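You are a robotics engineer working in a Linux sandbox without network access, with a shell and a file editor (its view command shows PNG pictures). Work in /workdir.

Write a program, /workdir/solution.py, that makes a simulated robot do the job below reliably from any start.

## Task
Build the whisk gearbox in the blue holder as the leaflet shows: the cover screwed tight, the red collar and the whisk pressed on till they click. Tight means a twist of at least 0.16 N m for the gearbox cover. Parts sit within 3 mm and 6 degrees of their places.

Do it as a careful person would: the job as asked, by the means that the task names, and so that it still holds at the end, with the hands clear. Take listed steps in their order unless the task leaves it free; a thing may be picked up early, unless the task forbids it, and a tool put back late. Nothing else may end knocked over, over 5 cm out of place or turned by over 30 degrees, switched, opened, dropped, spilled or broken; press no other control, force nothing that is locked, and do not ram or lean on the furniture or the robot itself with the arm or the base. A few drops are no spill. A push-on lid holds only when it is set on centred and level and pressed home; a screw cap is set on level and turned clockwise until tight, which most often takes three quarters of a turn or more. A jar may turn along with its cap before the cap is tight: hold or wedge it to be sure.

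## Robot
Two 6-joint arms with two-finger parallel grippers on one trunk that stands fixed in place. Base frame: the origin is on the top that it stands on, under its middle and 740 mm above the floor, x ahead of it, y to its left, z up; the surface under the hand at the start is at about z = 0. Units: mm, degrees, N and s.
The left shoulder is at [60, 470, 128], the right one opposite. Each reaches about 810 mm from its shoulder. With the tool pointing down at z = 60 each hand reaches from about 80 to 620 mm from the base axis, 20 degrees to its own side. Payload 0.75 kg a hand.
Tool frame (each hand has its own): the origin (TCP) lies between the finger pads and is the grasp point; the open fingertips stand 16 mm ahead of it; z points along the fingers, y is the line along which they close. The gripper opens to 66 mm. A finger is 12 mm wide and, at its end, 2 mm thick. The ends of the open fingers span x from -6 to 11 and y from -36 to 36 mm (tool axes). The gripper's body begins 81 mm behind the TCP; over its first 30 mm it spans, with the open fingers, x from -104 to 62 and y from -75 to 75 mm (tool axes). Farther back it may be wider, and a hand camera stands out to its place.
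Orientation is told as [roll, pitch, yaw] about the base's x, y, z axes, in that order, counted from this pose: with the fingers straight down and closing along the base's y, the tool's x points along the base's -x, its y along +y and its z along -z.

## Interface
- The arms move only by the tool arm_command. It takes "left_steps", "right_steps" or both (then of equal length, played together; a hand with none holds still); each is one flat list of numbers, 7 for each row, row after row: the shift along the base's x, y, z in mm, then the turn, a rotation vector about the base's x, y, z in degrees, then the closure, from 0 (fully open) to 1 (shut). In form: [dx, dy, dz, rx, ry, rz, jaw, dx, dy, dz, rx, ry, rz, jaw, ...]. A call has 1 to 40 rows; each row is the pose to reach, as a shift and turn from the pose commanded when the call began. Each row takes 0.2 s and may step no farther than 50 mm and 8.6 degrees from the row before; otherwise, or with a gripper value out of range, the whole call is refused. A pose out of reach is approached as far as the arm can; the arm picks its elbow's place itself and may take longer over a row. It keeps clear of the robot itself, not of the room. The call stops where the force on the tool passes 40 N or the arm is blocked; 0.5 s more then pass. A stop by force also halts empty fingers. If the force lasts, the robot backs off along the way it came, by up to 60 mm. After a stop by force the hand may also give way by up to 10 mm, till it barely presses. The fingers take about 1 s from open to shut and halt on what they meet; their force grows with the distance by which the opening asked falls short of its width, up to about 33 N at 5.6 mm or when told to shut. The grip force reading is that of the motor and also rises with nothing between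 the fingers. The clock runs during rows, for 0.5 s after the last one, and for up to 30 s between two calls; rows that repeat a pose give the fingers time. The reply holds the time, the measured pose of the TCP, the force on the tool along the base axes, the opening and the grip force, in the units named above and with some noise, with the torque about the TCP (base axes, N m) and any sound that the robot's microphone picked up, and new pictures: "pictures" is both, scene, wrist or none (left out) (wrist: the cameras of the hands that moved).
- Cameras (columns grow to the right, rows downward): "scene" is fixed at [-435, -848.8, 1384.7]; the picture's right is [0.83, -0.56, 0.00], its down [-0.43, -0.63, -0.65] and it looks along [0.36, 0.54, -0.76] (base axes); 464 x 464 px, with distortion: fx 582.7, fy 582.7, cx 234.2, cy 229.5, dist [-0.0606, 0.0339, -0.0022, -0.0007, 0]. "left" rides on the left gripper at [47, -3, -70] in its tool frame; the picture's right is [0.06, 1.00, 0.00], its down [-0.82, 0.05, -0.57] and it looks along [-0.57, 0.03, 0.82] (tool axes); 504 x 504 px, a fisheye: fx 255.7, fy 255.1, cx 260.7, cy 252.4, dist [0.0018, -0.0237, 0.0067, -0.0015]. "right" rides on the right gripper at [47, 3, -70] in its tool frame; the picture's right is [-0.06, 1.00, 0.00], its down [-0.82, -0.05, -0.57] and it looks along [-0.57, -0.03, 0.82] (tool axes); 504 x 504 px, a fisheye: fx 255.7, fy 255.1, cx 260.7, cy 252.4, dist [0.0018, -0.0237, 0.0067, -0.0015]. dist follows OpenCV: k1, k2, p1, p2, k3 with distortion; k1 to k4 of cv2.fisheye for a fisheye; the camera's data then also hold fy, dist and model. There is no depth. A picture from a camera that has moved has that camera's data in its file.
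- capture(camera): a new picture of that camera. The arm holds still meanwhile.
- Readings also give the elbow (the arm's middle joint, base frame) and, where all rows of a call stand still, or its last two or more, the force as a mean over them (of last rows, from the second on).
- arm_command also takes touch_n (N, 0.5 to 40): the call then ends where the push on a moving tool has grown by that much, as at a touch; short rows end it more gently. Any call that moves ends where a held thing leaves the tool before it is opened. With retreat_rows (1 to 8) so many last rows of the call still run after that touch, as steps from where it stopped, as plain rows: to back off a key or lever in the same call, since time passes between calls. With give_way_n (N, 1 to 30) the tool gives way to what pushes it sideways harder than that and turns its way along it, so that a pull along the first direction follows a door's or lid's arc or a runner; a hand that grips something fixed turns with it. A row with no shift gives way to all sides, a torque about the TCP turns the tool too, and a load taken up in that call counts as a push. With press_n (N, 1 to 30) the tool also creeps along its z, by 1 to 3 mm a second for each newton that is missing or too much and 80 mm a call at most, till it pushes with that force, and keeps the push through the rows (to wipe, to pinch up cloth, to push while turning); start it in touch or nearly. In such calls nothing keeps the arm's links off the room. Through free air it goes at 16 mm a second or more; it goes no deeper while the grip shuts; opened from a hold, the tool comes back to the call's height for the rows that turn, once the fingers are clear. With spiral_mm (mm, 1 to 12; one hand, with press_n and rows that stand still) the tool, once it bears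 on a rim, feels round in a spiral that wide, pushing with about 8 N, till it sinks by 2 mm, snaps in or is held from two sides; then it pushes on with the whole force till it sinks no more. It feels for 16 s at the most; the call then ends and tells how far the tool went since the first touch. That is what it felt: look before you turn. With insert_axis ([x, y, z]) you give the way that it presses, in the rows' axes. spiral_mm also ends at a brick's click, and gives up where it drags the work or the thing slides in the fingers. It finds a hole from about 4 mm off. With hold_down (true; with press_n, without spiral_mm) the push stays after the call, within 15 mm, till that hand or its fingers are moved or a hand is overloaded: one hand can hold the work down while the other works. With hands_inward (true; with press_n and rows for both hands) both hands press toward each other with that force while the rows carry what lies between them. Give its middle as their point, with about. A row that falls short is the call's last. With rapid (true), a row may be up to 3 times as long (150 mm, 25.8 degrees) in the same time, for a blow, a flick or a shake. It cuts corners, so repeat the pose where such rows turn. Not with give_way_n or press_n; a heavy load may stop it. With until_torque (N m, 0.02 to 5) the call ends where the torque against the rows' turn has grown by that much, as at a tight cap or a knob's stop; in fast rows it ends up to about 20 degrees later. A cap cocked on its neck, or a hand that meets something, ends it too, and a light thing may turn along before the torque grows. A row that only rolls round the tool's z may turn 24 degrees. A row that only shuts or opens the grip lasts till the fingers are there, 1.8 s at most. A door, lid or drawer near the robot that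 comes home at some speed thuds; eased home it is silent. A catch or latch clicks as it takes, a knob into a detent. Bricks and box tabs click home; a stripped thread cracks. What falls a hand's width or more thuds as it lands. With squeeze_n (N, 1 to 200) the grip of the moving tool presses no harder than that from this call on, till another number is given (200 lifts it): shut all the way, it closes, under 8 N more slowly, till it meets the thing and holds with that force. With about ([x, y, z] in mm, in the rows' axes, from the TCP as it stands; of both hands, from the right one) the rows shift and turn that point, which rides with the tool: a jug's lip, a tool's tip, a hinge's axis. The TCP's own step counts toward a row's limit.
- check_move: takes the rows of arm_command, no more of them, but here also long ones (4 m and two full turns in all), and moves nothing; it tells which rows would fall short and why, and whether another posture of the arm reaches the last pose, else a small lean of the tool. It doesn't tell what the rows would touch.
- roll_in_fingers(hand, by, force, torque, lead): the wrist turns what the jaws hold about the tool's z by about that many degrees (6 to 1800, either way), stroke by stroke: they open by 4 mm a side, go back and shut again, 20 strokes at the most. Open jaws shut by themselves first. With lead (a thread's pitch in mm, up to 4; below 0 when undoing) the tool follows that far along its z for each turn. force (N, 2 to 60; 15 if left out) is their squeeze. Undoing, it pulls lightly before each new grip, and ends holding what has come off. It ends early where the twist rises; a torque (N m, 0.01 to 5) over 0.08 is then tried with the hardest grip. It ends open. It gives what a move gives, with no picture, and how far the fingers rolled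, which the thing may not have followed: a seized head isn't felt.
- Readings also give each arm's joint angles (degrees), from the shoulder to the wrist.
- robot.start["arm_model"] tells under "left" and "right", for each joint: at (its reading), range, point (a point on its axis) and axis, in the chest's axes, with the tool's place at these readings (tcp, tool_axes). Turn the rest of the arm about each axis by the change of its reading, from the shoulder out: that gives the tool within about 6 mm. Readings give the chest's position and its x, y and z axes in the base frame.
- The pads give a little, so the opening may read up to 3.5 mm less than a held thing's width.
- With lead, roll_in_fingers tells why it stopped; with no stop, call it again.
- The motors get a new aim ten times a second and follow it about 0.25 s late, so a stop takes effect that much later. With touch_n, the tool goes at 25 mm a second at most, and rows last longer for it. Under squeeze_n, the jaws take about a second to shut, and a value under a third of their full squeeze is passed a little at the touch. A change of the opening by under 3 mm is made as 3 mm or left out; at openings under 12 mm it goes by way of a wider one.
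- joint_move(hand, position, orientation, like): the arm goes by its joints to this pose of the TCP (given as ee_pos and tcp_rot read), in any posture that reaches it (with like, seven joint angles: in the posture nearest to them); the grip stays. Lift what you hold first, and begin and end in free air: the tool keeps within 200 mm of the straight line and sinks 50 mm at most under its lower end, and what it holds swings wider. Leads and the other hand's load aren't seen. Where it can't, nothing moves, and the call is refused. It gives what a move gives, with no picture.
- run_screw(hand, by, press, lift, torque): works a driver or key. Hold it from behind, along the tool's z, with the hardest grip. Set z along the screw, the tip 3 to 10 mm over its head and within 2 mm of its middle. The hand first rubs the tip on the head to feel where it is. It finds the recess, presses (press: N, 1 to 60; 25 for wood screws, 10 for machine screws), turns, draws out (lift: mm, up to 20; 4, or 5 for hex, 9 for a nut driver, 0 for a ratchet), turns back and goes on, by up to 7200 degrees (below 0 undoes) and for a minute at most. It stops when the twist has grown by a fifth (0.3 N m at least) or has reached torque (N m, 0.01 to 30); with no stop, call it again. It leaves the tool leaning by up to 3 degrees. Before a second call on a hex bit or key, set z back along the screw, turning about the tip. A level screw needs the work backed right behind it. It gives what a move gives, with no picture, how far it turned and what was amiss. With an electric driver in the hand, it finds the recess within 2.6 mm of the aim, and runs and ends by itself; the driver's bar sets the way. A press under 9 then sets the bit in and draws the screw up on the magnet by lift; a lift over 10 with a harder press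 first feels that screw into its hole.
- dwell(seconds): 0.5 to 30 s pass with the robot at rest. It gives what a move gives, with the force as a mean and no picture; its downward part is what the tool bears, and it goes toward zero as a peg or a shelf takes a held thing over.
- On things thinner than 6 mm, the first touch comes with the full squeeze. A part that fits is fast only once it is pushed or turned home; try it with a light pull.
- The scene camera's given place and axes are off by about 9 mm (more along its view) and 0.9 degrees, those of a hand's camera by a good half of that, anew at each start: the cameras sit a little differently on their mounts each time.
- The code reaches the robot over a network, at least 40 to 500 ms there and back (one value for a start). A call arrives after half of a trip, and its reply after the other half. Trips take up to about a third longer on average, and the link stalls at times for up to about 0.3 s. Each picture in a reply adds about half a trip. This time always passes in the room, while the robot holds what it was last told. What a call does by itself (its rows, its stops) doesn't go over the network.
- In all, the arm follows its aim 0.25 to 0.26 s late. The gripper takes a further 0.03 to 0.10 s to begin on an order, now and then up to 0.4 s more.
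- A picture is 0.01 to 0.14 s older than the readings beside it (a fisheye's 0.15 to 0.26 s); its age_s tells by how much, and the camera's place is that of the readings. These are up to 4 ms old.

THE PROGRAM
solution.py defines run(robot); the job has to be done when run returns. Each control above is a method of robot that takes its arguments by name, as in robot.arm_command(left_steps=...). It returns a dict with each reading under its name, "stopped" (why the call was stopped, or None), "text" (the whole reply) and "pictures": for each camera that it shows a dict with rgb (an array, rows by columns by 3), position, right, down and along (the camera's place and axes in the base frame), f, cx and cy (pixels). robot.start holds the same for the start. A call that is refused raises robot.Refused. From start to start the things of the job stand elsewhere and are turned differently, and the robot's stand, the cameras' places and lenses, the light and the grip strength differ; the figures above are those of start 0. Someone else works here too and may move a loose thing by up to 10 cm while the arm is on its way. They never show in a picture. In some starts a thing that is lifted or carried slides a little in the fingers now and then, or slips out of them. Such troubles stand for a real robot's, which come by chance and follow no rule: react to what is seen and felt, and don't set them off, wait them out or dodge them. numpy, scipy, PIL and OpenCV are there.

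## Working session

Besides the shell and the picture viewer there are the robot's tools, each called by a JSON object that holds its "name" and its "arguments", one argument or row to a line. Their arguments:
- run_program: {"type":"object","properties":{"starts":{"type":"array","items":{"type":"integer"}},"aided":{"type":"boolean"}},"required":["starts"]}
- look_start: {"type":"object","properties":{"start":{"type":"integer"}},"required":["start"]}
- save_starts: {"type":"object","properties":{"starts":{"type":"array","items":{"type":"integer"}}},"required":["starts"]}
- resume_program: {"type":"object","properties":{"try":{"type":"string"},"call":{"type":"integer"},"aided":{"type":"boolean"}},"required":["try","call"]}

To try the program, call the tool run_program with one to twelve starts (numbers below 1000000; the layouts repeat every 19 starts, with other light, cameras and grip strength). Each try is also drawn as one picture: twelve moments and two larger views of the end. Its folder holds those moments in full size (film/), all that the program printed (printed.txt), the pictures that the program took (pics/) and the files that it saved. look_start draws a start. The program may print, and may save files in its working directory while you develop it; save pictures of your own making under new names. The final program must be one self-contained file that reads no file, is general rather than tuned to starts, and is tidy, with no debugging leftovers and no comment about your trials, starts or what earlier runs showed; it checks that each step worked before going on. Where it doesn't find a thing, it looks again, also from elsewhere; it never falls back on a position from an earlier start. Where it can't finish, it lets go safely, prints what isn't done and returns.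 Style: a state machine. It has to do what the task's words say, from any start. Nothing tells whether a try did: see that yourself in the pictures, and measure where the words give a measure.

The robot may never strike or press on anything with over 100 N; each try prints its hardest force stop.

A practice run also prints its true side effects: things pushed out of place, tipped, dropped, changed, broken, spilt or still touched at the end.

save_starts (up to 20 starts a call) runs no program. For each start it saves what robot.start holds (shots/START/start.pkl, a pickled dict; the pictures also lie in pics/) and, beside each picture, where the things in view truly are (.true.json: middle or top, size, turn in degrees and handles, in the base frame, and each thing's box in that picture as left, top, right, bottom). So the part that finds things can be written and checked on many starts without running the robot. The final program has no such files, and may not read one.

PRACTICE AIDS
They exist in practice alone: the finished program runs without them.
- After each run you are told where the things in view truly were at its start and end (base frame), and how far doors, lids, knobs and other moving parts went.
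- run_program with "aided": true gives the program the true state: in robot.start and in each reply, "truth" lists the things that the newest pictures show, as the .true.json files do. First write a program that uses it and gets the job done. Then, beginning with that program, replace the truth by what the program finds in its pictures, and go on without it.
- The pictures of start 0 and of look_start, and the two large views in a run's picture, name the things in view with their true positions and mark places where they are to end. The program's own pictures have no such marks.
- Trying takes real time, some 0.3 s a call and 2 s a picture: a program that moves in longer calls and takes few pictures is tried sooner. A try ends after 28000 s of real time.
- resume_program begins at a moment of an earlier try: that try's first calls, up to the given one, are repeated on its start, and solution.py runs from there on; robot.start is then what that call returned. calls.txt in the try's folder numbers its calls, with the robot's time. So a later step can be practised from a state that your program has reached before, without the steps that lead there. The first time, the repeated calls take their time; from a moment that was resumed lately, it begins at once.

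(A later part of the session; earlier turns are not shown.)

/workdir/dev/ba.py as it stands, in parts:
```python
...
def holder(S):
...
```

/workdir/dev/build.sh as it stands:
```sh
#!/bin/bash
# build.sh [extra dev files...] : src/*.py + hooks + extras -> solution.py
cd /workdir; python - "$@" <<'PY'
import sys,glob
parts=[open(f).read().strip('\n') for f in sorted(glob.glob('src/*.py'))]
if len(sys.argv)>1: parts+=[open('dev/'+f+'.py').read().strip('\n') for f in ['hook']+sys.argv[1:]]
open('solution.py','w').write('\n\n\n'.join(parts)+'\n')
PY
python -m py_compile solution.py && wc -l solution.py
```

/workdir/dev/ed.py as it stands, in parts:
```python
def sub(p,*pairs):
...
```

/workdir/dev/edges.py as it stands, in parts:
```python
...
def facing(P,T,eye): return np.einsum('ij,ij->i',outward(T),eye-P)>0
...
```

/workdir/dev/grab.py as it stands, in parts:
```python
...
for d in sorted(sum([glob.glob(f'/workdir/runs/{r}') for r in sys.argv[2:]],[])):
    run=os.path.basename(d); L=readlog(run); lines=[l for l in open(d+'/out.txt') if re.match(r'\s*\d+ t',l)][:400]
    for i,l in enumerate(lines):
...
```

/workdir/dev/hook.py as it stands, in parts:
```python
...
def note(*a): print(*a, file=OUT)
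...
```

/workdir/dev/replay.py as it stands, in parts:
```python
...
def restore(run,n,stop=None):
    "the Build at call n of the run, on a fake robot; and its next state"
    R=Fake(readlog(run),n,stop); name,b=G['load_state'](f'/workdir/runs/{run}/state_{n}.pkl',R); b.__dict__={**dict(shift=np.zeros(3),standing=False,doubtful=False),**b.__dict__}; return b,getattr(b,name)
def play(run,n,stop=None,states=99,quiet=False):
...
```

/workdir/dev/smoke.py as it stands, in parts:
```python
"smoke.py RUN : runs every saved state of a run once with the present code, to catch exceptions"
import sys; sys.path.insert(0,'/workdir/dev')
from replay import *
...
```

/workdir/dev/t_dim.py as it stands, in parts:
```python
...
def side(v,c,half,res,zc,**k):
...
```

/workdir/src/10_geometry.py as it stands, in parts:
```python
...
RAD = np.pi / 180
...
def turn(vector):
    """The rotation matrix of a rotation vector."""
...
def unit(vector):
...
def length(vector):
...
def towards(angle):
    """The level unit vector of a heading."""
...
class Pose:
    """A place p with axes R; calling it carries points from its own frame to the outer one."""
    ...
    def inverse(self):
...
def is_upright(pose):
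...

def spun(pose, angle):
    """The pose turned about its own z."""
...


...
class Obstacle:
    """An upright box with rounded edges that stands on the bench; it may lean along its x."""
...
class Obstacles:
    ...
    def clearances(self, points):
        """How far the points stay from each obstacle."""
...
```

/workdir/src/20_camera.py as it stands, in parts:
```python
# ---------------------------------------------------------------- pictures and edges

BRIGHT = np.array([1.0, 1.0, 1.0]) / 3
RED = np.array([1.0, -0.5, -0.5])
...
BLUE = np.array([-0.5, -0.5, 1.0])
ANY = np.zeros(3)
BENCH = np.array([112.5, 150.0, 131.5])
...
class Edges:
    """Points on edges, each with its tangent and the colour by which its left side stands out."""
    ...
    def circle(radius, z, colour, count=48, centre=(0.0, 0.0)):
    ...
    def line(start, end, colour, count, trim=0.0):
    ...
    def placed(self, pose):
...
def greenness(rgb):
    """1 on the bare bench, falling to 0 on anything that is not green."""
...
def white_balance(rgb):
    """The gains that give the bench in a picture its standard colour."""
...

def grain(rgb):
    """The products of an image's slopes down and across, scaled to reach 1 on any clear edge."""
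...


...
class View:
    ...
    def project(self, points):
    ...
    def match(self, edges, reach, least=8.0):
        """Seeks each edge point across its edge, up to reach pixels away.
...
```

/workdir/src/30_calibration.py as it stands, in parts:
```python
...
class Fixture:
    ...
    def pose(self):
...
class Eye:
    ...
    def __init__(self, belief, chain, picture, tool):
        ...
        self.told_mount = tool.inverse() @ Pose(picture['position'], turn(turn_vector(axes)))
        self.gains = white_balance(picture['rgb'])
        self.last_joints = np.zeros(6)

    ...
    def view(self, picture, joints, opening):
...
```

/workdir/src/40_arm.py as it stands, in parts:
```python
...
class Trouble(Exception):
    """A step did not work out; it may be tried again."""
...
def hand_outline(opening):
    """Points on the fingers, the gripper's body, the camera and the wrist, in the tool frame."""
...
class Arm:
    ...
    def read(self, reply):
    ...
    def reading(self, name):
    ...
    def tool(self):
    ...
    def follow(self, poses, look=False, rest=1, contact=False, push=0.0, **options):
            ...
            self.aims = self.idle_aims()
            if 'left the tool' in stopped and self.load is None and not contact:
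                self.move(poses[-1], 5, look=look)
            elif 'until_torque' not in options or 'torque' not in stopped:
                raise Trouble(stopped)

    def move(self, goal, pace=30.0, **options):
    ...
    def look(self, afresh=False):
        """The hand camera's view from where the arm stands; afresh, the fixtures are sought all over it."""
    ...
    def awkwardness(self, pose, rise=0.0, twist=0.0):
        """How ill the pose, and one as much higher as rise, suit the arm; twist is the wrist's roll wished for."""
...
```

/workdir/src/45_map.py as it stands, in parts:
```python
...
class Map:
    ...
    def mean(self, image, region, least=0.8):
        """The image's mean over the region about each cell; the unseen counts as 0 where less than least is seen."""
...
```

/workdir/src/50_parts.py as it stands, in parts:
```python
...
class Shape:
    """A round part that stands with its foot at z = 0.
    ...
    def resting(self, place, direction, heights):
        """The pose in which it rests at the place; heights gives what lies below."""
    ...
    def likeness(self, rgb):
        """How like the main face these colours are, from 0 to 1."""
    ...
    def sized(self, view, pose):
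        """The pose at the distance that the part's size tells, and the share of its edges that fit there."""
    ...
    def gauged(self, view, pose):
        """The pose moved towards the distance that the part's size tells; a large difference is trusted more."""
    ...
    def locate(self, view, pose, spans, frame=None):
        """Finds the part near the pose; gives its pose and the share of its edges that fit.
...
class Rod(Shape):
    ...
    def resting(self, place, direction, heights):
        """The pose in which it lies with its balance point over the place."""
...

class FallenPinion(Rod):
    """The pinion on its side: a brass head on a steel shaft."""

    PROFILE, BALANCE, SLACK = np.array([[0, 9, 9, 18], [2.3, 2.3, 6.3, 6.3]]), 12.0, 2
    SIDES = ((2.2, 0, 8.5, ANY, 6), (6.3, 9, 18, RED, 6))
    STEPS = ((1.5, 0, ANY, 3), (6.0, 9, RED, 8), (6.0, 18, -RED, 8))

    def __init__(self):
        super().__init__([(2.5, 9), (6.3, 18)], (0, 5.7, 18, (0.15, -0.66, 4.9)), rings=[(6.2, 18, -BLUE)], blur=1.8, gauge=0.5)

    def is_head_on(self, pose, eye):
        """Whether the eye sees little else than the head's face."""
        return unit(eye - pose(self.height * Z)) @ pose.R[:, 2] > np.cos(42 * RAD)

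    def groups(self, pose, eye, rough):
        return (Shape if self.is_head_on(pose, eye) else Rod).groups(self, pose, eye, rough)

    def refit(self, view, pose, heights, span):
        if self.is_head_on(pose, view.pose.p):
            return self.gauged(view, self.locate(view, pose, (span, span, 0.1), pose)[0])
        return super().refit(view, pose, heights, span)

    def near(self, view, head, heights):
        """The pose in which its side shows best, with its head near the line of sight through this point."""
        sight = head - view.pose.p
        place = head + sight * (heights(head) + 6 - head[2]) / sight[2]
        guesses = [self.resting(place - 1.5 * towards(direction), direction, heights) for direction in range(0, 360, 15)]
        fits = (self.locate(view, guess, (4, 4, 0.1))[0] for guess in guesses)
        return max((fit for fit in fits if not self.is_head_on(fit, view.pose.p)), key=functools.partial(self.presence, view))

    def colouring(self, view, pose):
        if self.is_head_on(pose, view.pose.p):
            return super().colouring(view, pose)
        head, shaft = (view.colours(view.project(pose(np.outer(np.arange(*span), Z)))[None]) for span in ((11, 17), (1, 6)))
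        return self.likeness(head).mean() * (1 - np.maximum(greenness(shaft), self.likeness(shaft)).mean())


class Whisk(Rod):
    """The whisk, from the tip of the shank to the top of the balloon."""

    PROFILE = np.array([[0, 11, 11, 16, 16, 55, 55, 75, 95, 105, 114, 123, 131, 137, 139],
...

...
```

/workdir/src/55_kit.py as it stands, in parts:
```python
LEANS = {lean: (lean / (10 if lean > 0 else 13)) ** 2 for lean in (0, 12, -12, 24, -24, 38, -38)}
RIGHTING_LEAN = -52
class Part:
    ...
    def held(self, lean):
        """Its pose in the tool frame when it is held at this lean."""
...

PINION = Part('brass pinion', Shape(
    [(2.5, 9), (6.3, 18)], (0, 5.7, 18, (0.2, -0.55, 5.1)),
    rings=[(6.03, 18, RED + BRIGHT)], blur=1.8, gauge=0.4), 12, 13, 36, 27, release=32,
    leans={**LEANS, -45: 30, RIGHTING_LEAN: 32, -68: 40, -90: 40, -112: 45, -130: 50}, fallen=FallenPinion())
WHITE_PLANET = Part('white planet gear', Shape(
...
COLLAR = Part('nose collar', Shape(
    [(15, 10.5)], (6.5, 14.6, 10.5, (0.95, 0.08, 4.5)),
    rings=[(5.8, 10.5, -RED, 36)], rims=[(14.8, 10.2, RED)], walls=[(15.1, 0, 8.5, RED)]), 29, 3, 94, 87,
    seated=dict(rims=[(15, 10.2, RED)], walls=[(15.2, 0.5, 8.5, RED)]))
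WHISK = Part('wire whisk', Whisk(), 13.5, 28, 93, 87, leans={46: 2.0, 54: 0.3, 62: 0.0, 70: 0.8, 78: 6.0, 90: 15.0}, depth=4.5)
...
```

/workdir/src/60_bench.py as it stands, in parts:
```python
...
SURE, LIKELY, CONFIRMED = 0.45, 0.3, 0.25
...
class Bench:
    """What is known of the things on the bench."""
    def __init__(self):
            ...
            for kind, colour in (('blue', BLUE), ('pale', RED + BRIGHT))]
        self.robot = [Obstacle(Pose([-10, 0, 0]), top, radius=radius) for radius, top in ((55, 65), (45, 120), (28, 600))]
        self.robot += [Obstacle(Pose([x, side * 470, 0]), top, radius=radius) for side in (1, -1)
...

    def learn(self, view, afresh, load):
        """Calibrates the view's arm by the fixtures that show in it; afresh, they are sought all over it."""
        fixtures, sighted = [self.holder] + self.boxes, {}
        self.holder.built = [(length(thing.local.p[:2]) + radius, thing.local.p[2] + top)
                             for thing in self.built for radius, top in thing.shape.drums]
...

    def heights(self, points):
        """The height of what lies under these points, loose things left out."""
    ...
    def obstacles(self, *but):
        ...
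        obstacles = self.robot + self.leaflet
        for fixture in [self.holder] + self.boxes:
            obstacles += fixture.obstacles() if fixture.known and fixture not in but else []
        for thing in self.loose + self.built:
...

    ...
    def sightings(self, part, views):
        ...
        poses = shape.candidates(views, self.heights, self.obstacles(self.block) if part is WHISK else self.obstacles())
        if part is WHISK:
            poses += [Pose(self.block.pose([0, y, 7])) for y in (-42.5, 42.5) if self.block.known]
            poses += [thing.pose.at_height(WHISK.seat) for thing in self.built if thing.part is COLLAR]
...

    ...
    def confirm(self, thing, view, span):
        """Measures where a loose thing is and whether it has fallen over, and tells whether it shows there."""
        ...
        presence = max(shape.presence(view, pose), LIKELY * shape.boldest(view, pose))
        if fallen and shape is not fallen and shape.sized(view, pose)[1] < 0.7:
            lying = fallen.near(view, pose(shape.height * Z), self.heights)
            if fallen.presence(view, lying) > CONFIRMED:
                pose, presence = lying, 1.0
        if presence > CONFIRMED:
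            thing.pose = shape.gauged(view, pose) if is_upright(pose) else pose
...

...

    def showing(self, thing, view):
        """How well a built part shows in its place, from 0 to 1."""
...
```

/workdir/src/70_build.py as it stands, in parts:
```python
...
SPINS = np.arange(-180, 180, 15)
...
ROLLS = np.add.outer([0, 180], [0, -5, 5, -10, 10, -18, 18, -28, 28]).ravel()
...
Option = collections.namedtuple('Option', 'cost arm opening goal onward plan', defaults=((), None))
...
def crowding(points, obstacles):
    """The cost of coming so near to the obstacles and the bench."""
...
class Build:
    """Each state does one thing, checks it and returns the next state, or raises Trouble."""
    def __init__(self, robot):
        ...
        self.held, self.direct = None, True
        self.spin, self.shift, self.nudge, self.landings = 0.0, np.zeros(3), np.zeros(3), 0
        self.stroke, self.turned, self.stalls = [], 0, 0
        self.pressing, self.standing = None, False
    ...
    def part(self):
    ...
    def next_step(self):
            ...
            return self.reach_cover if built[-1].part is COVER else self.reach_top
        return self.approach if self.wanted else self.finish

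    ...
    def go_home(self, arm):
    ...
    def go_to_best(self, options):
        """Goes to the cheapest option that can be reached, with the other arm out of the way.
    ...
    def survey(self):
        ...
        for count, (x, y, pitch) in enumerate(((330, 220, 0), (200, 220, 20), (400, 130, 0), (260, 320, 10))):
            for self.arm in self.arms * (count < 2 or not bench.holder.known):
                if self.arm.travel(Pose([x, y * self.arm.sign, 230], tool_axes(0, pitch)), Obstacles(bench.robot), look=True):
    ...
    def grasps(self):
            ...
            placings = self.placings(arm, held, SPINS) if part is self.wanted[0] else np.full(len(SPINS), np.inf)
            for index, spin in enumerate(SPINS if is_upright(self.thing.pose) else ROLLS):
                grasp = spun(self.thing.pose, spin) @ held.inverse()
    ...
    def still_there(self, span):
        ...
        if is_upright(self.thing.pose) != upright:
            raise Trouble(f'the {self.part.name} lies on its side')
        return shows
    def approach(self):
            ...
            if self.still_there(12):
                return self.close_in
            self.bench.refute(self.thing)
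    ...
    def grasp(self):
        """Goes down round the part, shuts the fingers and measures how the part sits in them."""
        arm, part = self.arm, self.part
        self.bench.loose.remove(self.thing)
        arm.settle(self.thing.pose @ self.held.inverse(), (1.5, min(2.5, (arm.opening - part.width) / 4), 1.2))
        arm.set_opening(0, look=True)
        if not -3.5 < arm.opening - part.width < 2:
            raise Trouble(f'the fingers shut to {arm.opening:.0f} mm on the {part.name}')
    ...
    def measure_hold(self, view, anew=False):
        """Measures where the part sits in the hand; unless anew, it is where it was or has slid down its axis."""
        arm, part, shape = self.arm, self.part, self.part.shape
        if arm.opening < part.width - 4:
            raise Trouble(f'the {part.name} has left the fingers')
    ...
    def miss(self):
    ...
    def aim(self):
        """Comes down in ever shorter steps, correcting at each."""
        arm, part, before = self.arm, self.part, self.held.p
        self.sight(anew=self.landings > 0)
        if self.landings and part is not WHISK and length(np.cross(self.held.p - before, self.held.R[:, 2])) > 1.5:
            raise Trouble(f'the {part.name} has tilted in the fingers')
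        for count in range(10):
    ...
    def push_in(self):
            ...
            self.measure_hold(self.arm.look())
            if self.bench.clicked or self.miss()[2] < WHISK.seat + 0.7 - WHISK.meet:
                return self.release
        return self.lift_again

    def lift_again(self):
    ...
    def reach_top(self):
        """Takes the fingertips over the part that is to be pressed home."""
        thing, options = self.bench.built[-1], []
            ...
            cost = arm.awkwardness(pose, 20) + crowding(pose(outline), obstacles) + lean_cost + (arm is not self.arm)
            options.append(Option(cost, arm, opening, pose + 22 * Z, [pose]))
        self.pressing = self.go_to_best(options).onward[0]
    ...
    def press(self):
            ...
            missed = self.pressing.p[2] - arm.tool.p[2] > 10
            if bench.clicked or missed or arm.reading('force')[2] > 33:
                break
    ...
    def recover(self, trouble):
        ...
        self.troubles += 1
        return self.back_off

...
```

```bash
cd /workdir
cat dev/ed.py; python - <<'E'
import sys; sys.path.insert(0,'/workdir/dev')
from ed import sub
sub('src/20_camera.py',('''def grain(rgb):''','''def first_balance(rgb):
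    """The same for a picture of unknown cast that shows mostly the bench."""
    colours = cv2.blur(rgb, (5, 5)).reshape(-1, 3).astype(np.float32)
    red, green, blue = colours.T
    rough = BENCH / np.median(colours[(green > 50) & (green > 1.08 * red) & (blue < 1.15 * green)], 0)
    return rough * white_balance(rgb * rough)


def grain(rgb):'''))
sub('src/30_calibration.py',("self.gains = white_balance(picture['rgb'])","self.gains = first_balance(picture['rgb'])"))
sub('src/40_arm.py',('''            if 'left the tool' in stopped and self.load is None and not contact:
                self.move(poses[-1], 5, look=look)
            elif 'until_torque' not in options or 'torque' not in stopped:
                raise Trouble(stopped)
''','''            harmless = 'torque' in stopped if 'until_torque' in options else 'left the tool' in stopped and self.load is None
            if not harmless:
                raise Trouble(stopped)
            if not contact:
                self.move(poses[-1], 5, look=look)
'''))
sub('src/10_geometry.py',('''def spun(pose, angle):''','''def facing(pose, eye):
    """1 if the eye looks at the pose nearly from along its z, -1 if from the other end, and 0 if from the side."""
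    cosine = unit(eye - pose.p) @ pose.R[:, 2]
    return int(np.sign(cosine)) if abs(cosine) > np.cos(40 * RAD) else 0


def spun(pose, angle):'''))
s=open('src/50_parts.py').read()
a=s.index('class FallenPinion'); b=s.index('class Whisk')
s=s[:a]+'''class FallenPinion(Rod):
    """The pinion on its side or on its head: a brass head on a steel shaft."""

    PROFILE, BALANCE, SLACK = np.array([[0, 9, 9, 18], [2.3, 2.3, 6.3, 6.3]]), 12.0, 2
    SIDES = ((2.2, 0, 8.5, ANY, 6), (6.3, 9, 18, RED, 6))
    STEPS = ((1.5, 0, ANY, 3), (6.0, 9, RED, 8), (6.0, 18, -RED, 8))
    BRASS = (RED + BRIGHT - BLUE) / 2
    ENDS = {1: [Edges.circle(6.15, 18, BRASS)], -1: [Edges.circle(6.15, 9, -BRASS), Edges.circle(2.3, 0, ANY, 24)]}

    def __init__(self):
        super().__init__([(2.5, 9), (6.3, 18)], (3, 5.7, 13.5, (0.15, -0.66, 4.9)), blur=1.8, gauge=0.5)

    def groups(self, pose, eye, rough):
        end = facing(pose, eye)
        return [ring.placed(pose) for ring in self.ENDS[end]] if end else super().groups(pose, eye, rough)

    def refit(self, view, pose, heights, span):
        if facing(pose, view.pose.p):
            return self.gauged(view, self.locate(view, pose, (span, span, 0.1), pose)[0])
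        if pose.R[2, 2] < -0.9:
            return Shape.refit(self, view, pose, heights, span)
        return super().refit(view, pose, heights, span)

    def lying(self, view, head, heights):
        """The pose in which its side shows best, with its head near the line of sight through this point."""
        place = view.onto(head, heights(head) + 6)
        guesses = [self.resting(place - 1.5 * towards(direction), direction, heights) for direction in range(0, 360, 15)]
        fits = (self.locate(view, guess, (4, 4, 0.1))[0] for guess in guesses)
        return max((fit for fit in fits if not facing(fit, view.pose.p)), key=functools.partial(self.presence, view))

    def upturned(self, view, head, heights):
        """The pose in which it stands on its head, with that near the line of sight through this point."""
        return self.refit(view, Pose(view.onto(head, heights(head) + 9) + 9 * Z, turn(180 * X)), heights, 2)

    def colouring(self, view, pose):
        if facing(pose, view.pose.p):
            return super().colouring(view, pose)
        head, shaft = (view.colours(view.project(pose(np.outer(np.arange(*span), Z)))[None]) for span in ((11, 17), (1, 6)))
        return self.likeness(head).mean() * (1 - np.maximum(greenness(shaft), self.likeness(shaft)).mean())


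'''+s[b:]
open('src/50_parts.py','w').write(s)
E
grep -n "rays\|is_head_on\|\.near(" src/*.py dev/*.py | head -20
```

```text
def sub(p,*pairs):
    p='/workdir/'+p; s=open(p).read()
    for a,b in pairs:
        assert s.count(a)==1,(p,s.count(a),a); s=s.replace(a,b)
    open(p,'w').write(s)
src/10_geometry.py:4:also used to calibrate that arm against the fingers, the holder and the trays. Lengths are in
src/20_camera.py:129:    def rays(self, pixels):
src/60_bench.py:182:            lying = fallen.near(view, pose(shape.height * Z), self.heights)
dev/cam.py:18:    def rays(s, uv):
dev/cam.py:23:        r = s.rays(uv); return s.p+r*((z-s.p[2])/r[..., 2])[..., None]
```

```bash
cd /workdir; python - <<'E'
import sys; sys.path.insert(0,'/workdir/dev')
from ed import sub
sub('src/10_geometry.py',('''def facing(pose, eye):
    """1 if the eye looks at the pose nearly from along its z, -1 if from the other end, and 0 if from the side."""
    cosine = unit(eye - pose.p) @ pose.R[:, 2]
    return int(np.sign(cosine)) if abs(cosine) > np.cos(40 * RAD) else 0


''',''))
s=open('src/20_camera.py').read()
a=s.index('    def rays'); b=s.index('    def showing')
s=s[:a]+'''    def onto(self, point, height):
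        """The point at this height on the line of sight through the given one."""
        sight = point - self.pose.p
        return point + sight * (height - point[2]) / sight[2]

'''+s[b:]
open('src/20_camera.py','w').write(s)
s=open('src/50_parts.py').read()
s=s.replace('facing(pose,','self.facing(pose,').replace('not facing(fit','not self.facing(fit')
open('src/50_parts.py','w').write(s)
sub('src/50_parts.py',('''    def groups(self, pose, eye, rough):
        end = ''','''    def facing(self, pose, eye):
        """1 if the eye sees it nearly along its axis from the head's end, -1 if from the tip's end, and 0 if from the side."""
        cosine = unit(eye - pose(self.BALANCE * Z)) @ pose.R[:, 2]
        return int(np.sign(cosine)) if abs(cosine) > np.cos(40 * RAD) else 0

    def groups(self, pose, eye, rough):
        end = '''))
sub('src/60_bench.py',('''        if fallen and shape is not fallen and shape.sized(view, pose)[1] < 0.7:
            lying = fallen.near(view, pose(shape.height * Z), self.heights)
            if fallen.presence(view, lying) > CONFIRMED:
                pose, presence = lying, 1.0
''','''        if fallen and shape is not fallen:
            (sized, fit), head = shape.sized(view, pose), pose(shape.height * Z)
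            guesses = [fallen.lying(view, head, self.heights)] if fit < 0.7 else []
            guesses += [fallen.upturned(view, head, self.heights)] if sized.p[2] < self.heights(head) - 3 else []
            other = max(guesses, key=functools.partial(fallen.presence, view), default=None)
            if other and fallen.presence(view, other) > (CONFIRMED if fit < 0.7 else SURE):
                pose, presence = other, 1.0
'''))
sub('src/55_kit.py',("leans={**LEANS, -45: 30, RIGHTING_LEAN: 32, -68: 40, -90: 40, -112: 45, -130: 50}","leans={**LEANS, -45: 30, RIGHTING_LEAN: 32, -68: 40, -90: 40, -112: 45, -130: 50, 128: 50, 135: 50, 142: 50}"))
sub('src/70_build.py',
('''            for self.arm in self.arms * (count < 2 or not bench.holder.known):''','''            for self.arm in self.arms * (count < 2 or not all(fixture.known for fixture in bench.fixtures)):'''),
("enumerate(SPINS if is_upright(self.thing.pose) else ROLLS)","enumerate(SPINS if abs(self.thing.pose.R[2, 2]) > 0.9 else ROLLS)"),
("raise Trouble(f'the {self.part.name} lies on its side')","raise Trouble(f'the {self.part.name} has fallen over')"),
("        arm, part, shape = self.arm, self.part, self.part.shape\n","        arm, part, shape = self.arm, self.part, self.thing.shape\n"),
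('''        if part is WHISK:
            pose = locate(0, along''','''        if part is WHISK or (shape is part.fallen and not shape.facing(arm.tool @ held, view.pose.p)):
            pose = locate(0, along'''),
('''        self.spin, self.shift, self.nudge, self.landings = 0.0, np.zeros(3), np.zeros(3), 0
''','''        self.spin, self.shift, self.nudge = 0.0, np.zeros(3), np.zeros(3)
        self.landings, self.first_hold = 0, None
'''),
('''        arm, part, before = self.arm, self.part, self.held.p
        self.sight(anew=self.landings > 0)
        if self.landings and part is not WHISK and length(np.cross(self.held.p - before, self.held.R[:, 2])) > 1.5:
''','''        arm, part = self.arm, self.part
        self.first_hold = self.held if self.landings < 2 else self.first_hold
        self.sight(anew=self.landings > 0)
        if self.landings and part is not WHISK and length(np.cross(self.held.p - self.first_hold.p, self.held.R[:, 2])) > 1.1:
'''),
('''            if self.bench.clicked or self.miss()[2] < WHISK.seat + 0.7 - WHISK.meet:
                return self.release
        return self.lift_again
''','''            if self.bench.clicked or self.miss()[2] < WHISK.seat + 0.7 - WHISK.meet:
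                return self.release
        return self.release if self.miss()[2] < -3.2 else self.lift_again
'''),
('''        """Takes the fingertips over the part that is to be pressed home."""''','''        """Takes the fingertips over the part that is to be pressed home; on the collar they stand across their last line."""'''),
('''            options.append(Option(cost, arm, opening, pose + 22 * Z, [pose]))''','''            cost += 5 * (thing.part is COLLAR) * (pose.R[:, 1] @ self.arm.tool.R[:, 1]) ** 2
            options.append(Option(cost, arm, opening, pose + 22 * Z, [pose]))'''),
("reading('force')[2] > 33","reading('force')[2] > 31"),
)
sub('src/60_bench.py',('''        self.robot = [Obstacle(Pose([-10''','''        self.fixtures = [self.holder] + self.boxes
        self.robot = [Obstacle(Pose([-10'''),
('''        fixtures, sighted = [self.holder] + self.boxes, {}
''','''        fixtures, sighted = self.fixtures, {}
'''),
('''        for fixture in [self.holder] + self.boxes:
''','''        for fixture in self.fixtures:
'''))
sub('dev/replay.py',("b.__dict__={**dict(shift=np.zeros(3),standing=False,doubtful=False),**b.__dict__};","b.__dict__={**dict(shift=np.zeros(3),standing=False,first_hold=b.held),**b.__dict__}; b.bench.fixtures=[b.bench.holder]+b.bench.boxes;"))
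E
cat > dev/t_pin.py <<'E'
"all looks at the loose pinion: what confirm makes of them"
import sys; sys.path.insert(0,'/workdir/dev')
from replay import *
import re
np.set_printoptions(precision=1)
F=PINION.fallen
_c=Bench.confirm
def spy(self,thing,view,span):
    shape=thing.shape; s=''
    if shape is not F:
        pose=shape.refit(view,thing.pose,self.heights,span); sized,fit=shape.sized(view,pose); head=pose(18*Z)
        s=f'sunk{self.heights(head)-sized.p[2]:5.1f} fit{fit:.2f} up{shape.presence(view,pose):.2f} flip{F.presence(view,F.upturned(view,head,self.heights)):.2f} lie{F.presence(view,F.lying(view,head,self.heights)):.2f}'
    o=_c(self,thing,view,span); print(' ',s,o,'R22 %.1f'%thing.pose.R[2,2],thing.pose.p,end='|'); return o
Bench.confirm=spy
for r in sorted(sum((glob.glob('/workdir/runs/'+a+'*') for a in sys.argv[1:]),[])):
    run=os.path.basename(r); prev=None; k=0
    for l in open(r+'/out.txt'):
        m=re.match(r' *(\d+) ',l)
        if not m: continue
        n=int(m.group(1))
        if 'brass pinion' in l and (' approach ' in l or ' close_in ' in l) and n>prev and k<3 and os.path.exists(f'{r}/state_{prev}.pkl'):
            k+=1; print(run,n,end='')
            try:
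                b,st=restore(run,prev); L=b.robot.L
                if st.__name__=='back_off': pass
                th=[t for t in b.bench.loose if t.part is PINION][0]
                h=[h for h in L[n][2]['pictures']][0]; a=[a for a in b.arms if a.side==h][0]
                a.eye.gains=first_balance(L[0][2]['pictures'][h]['rgb'])
                a.read(L[n][2]); b.bench.confirm(th,a.look(),12)
                print([ (t['tilt']) for t in L[n][2].get('truth',[]) if 'pinion' in t['name']])
            except Exception as e: print('x',repr(e)[:60])
        prev=n
E
python dev/t_pin.py 033 032 2>&1 | cut -c1-150
```

```text
032_start10 24  sunk  1.4 fit0.33 up0.13 flip0.02 lie0.02 False R22 1.0 [446.6 162.    0. ]|[90]
032_start10 29  sunk -5.6 fit0.31 up0.72 flip0.10 lie0.31 True R22 0.0 [459.1 220.7   6.3]|[90]
032_start10 30  sunk -4.9 fit0.29 up0.54 flip0.09 lie0.66 True R22 0.0 [456.9 220.6   6.3]|[90]
032_start11 42  sunk -0.8 fit1.00 up0.86 flip0.14 lie0.08 True R22 1.0 [101.6  -6.8   0.3]|[0]
032_start11 43  sunk -0.9 fit1.00 up0.79 flip0.17 lie0.07 True R22 1.0 [101.6  -6.8   0.4]|[0]
032_start12 24  sunk -7.3 fit1.00 up0.88 flip0.21 lie0.10 True R22 1.0 [419.9 266.5   5.1]|[0]
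032_start12 25  sunk -6.6 fit0.98 up0.85 flip0.12 lie0.08 True R22 1.0 [419.8 266.9   4.4]|[0]
032_start12 52  sunk -1.7 fit0.27 up0.33 flip0.02 lie0.06 True R22 1.0 [ 252.3 -123.7    4.8]|[90]
032_start13 24  sunk -2.0 fit1.00 up0.72 flip0.15 lie0.05 True R22 1.0 [444.6 -14.9   0.8]|[0]
032_start13 25  sunk -2.8 fit1.00 up0.64 flip0.20 lie0.04 True R22 1.0 [444.5 -14.8   1.2]|[0]
032_start14 30  sunk  1.2 fit0.88 up0.67 flip0.14 lie0.16 True R22 1.0 [173.9  12.6   5.5]|[0]
032_start14 31  sunk  4.0 fit0.81 up0.66 flip0.18 lie0.23 True R22 1.0 [173.9  12.1   3.8]|[0]
032_start14 37  sunk  2.0 fit0.85 up0.67 flip0.10 lie0.17 True R22 1.0 [174.3  12.4   5.2]|[0]
032_start15 22  sunk  0.5 fit1.00 up0.91 flip0.04 lie0.16 True R22 1.0 [139.3 -38.6  -0.2]|[0]
032_start15 23  sunk  2.0 fit1.00 up0.83 flip0.05 lie0.11 True R22 1.0 [139.  -38.4  -0.8]|[0]
032_start15 36  sunk  4.5 fit1.00 up0.68 flip0.15 lie0.03 True R22 1.0 [388.   -3.   -2.6]|[0]
032_start17 24  sunk -0.2 fit1.00 up0.80 flip0.28 lie0.09 True R22 1.0 [ -4.1 229.8   0.1]|[0]
032_start17 25  sunk -0.4 fit1.00 up0.77 flip0.21 lie0.08 True R22 1.0 [ -3.7 229.9   0.2]|[0]
032_start2 22  sunk -1.7 fit1.00 up0.89 flip0.12 lie0.10 True R22 1.0 [ 160.4 -148.1    0.7]|[0]
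032_start2 23  sunk -1.1 fit1.00 up0.87 flip0.11 lie0.06 True R22 1.0 [ 160.3 -147.9    0.5]|[0]
032_start4 35  sunk  6.5 fit0.79 up0.67 flip0.14 lie0.29 True R22 1.0 [222.6 -60.2  -4.4]|[0]
032_start4 36  sunk  6.2 fit0.81 up0.70 flip0.13 lie0.27 True R22 1.0 [222.5 -60.2  -4.1]|[0]
032_start4 51  sunk  1.2 fit0.83 up0.75 flip0.11 lie0.06 True R22 1.0 [221.9 -60.   -0.5]|[0]
032_start6 24  sunk -3.6 fit1.00 up0.90 flip0.29 lie0.09 True R22 1.0 [372.3 264.8   1.8]|[0]
032_start6 25  sunk -1.7 fit1.00 up0.89 flip0.31 lie0.08 True R22 1.0 [372.3 264.9   0.7]|[0]
032_start7 24  sunk  2.7 fit0.90 up0.73 flip0.22 lie0.17 True R22 1.0 [290.8  61.1  -1.1]|[0]
032_start7 25  sunk  2.8 fit0.83 up0.69 flip0.19 lie0.21 True R22 1.0 [291.   61.2  -1.1]|[0]
032_start8 22  sunk  0.9 fit1.00 up0.91 flip0.12 lie0.09 True R22 1.0 [123.1 -83.7  -0.4]|[0]
032_start8 23  sunk  0.2 fit1.00 up0.89 flip0.11 lie0.06 True R22 1.0 [123.5 -83.9  -0.1]|[0]
033_start39 28  sunk  3.4 fit1.00 up0.69 flip0.18 lie0.07 True R22 1.0 [ 417.6 -208.8   -1.6]|[0]
033_start39 29  sunk  3.2 fit1.00 up0.65 flip0.16 lie0.07 True R22 1.0 [ 417.6 -208.6   -2.3]|[0]
033_start41 22  sunk  1.0 fit1.00 up0.75 flip0.17 lie0.09 True R22 1.0 [314.7 -48.2  -0.4]|[0]
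033_start41 23  sunk -0.5 fit1.00 up0.71 flip0.14 lie0.08 True R22 1.0 [314.5 -48.3  -0. ]|[0]
033_start42 34  sunk  4.8 fit0.77 up0.64 flip0.01 lie0.19 True R22 1.0 [218.5 -55.8  -3.3]|[0]
033_start42 35  sunk  4.4 fit0.75 up0.72 flip0.02 lie0.20 True R22 1.0 [217.1 -56.   -3.7]|[0]
033_start42 43  sunk  1.5 fit0.83 up0.77 flip0.11 lie0.06 True R22 1.0 [221.6 -56.9  -0.6]|[0]
033_start43 24  sunk  1.1 fit1.00 up0.77 flip0.18 lie0.04 True R22 1.0 [462.6 102.3  -0.4]|[0]
033_start43 25  sunk -0.1 fit1.00 up0.72 flip0.22 lie0.05 True R22 1.0 [462.5 102.4  -0.2]|[0]
033_start47 24  sunk -0.3 fit1.00 up0.80 flip0.27 lie0.07 True R22 1.0 [148.1  63.4   0.1]|[0]
033_start47 25  sunk -1.7 fit1.00 up0.74 flip0.25 lie0.06 True R22 1.0 [148.3  63.5   0.8]|[0]
033_start48 24  sunk  0.1 fit1.00 up0.96 flip0.09 lie0.16 True R22 1.0 [447.5 163.2  -0. ]|[0]
033_start48 25  sunk  1.7 fit0.85 up0.93 flip0.07 lie0.14 True R22 1.0 [449.2 162.9  -0.8]|[0]
033_start49 38  sunk -1.1 fit1.00 up0.87 flip0.23 lie0.10 True R22 1.0 [102.3  -6.8   0.4]|[0]
033_start49 39  sunk -0.9 fit1.00 up0.83 flip0.23 lie0.09 True R22 1.0 [102.6  -6.9   0.6]|[0]
033_start50 24  sunk -6.3 fit1.00 up0.87 flip0.28 lie0.13 True R22 1.0 [419.9 265.4   4.2]|[0]
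033_start50 25  sunk -6.7 fit1.00 up0.86 flip0.26 lie0.11 True R22 1.0 [420.1 266.1   5.3]|[0]
033_start51 24  sunk  1.1 fit1.00 up0.80 flip0.11 lie0.08 True R22 1.0 [445.2 -15.5  -0.5]|[0]
033_start51 25  sunk  0.2 fit1.00 up0.76 flip0.13 lie0.09 True R22 1.0 [445.2 -15.5  -0.3]|[0]
033_start54 22  sunk  2.8 fit1.00 up0.61 flip0.17 lie0.04 True R22 1.0 [361.9   6.8  -1.1]|[0]
033_start54 23  sunk  1.5 fit0.94 up0.60 flip0.15 lie0.05 True R22 1.0 [362.1   6.9  -1.2]|[0]
033_start56 24  sunk  0.3 fit1.00 up0.59 flip0.07 lie0.11 True R22 1.0 [312.2  57.8  -0.1]|[0]
033_start56 25  sunk  0.1 fit0.98 up0.52 flip0.09 lie0.09 True R22 1.0 [312.3  58.   -0.1]|[0]
033_start57 24  sunk -1.4 fit0.21 up0.04 flip0.01 lie0.04 False R22 1.0 [446.7 180.5  -0. ]|[180]
033_start57 29  sunk  8.1 fit0.88 up0.93 flip0.79 lie0.09 True R22 -1.0 [484.1 242.4  17.9]|[180]
033_start57 30  sunk  7.4 fit0.98 up0.91 flip0.74 lie0.10 True R22 -1.0 [484.5 242.5  18. ]|[180]
```

```bash
cd /workdir; cat > dev/y2.py <<'E'
def on_start(b):
    rng = np.random.default_rng(int(b.robot.start['left_ee_pos'][0] * 10) + int(b.robot.start['right_ee_pos'][1] * -1000))
    plain, done = Build.carry, []
    def carry(self):
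        if done or self.part is not PINION: return plain(self)
        done.append(1); arm, thing = self.arm, self.thing; old = thing.pose
        obstacles, outline, options = self.bench.obstacles(), hand_outline(26), []
        for _ in range(1500):
            place = old.p * [1, 1, 0] + rng.uniform(50, 100) * towards(rng.uniform(0, 360))
            if self.bench.heights(place) > 0 or obstacles.clearances(place + Z).min() < 22: continue
            tilt = rng.uniform(55, 110)
            pose = Pose(place + 22 * Z, turn(rng.uniform(0, 360) * Z) @ turn(tilt * rng.choice([-1, 1]) * Y)); pose = pose + -12 * pose.R[:, 2]
            hand = pose @ self.held.inverse()
            if crowding(hand(outline), obstacles) < 20 and arm.awkwardness(hand, 50) < 20: options.append(Option(rng.random() - tilt / 40, arm, 0, hand, [], pose))
            if len(options) > 8: break
        pose = self.go_to_best(options).plan; note('DROP at', pose.p, np.degrees(np.arccos(pose.R[2, 2])))
        self.let_go(26, 50); self.go_home(arm); self.bench.loose.append(thing)
        return self.approach
    Build.carry = carry
    return b
def stop_at(b, state):
    return len(b.bench.built) == 1 and state.__name__ == 'complete' or b.robot.n > 200
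E
dev/build.sh trace y2; python dev/smoke.py 033_start57 2>&1 | tail -5
```

```text
2150 solution.py
99 ('carry', 'yellow bell gear')
101 ('aim', 'yellow bell gear')
103 ('land', 'yellow bell gear')
130 ('put_down', 'yellow bell gear')
ok 28
```

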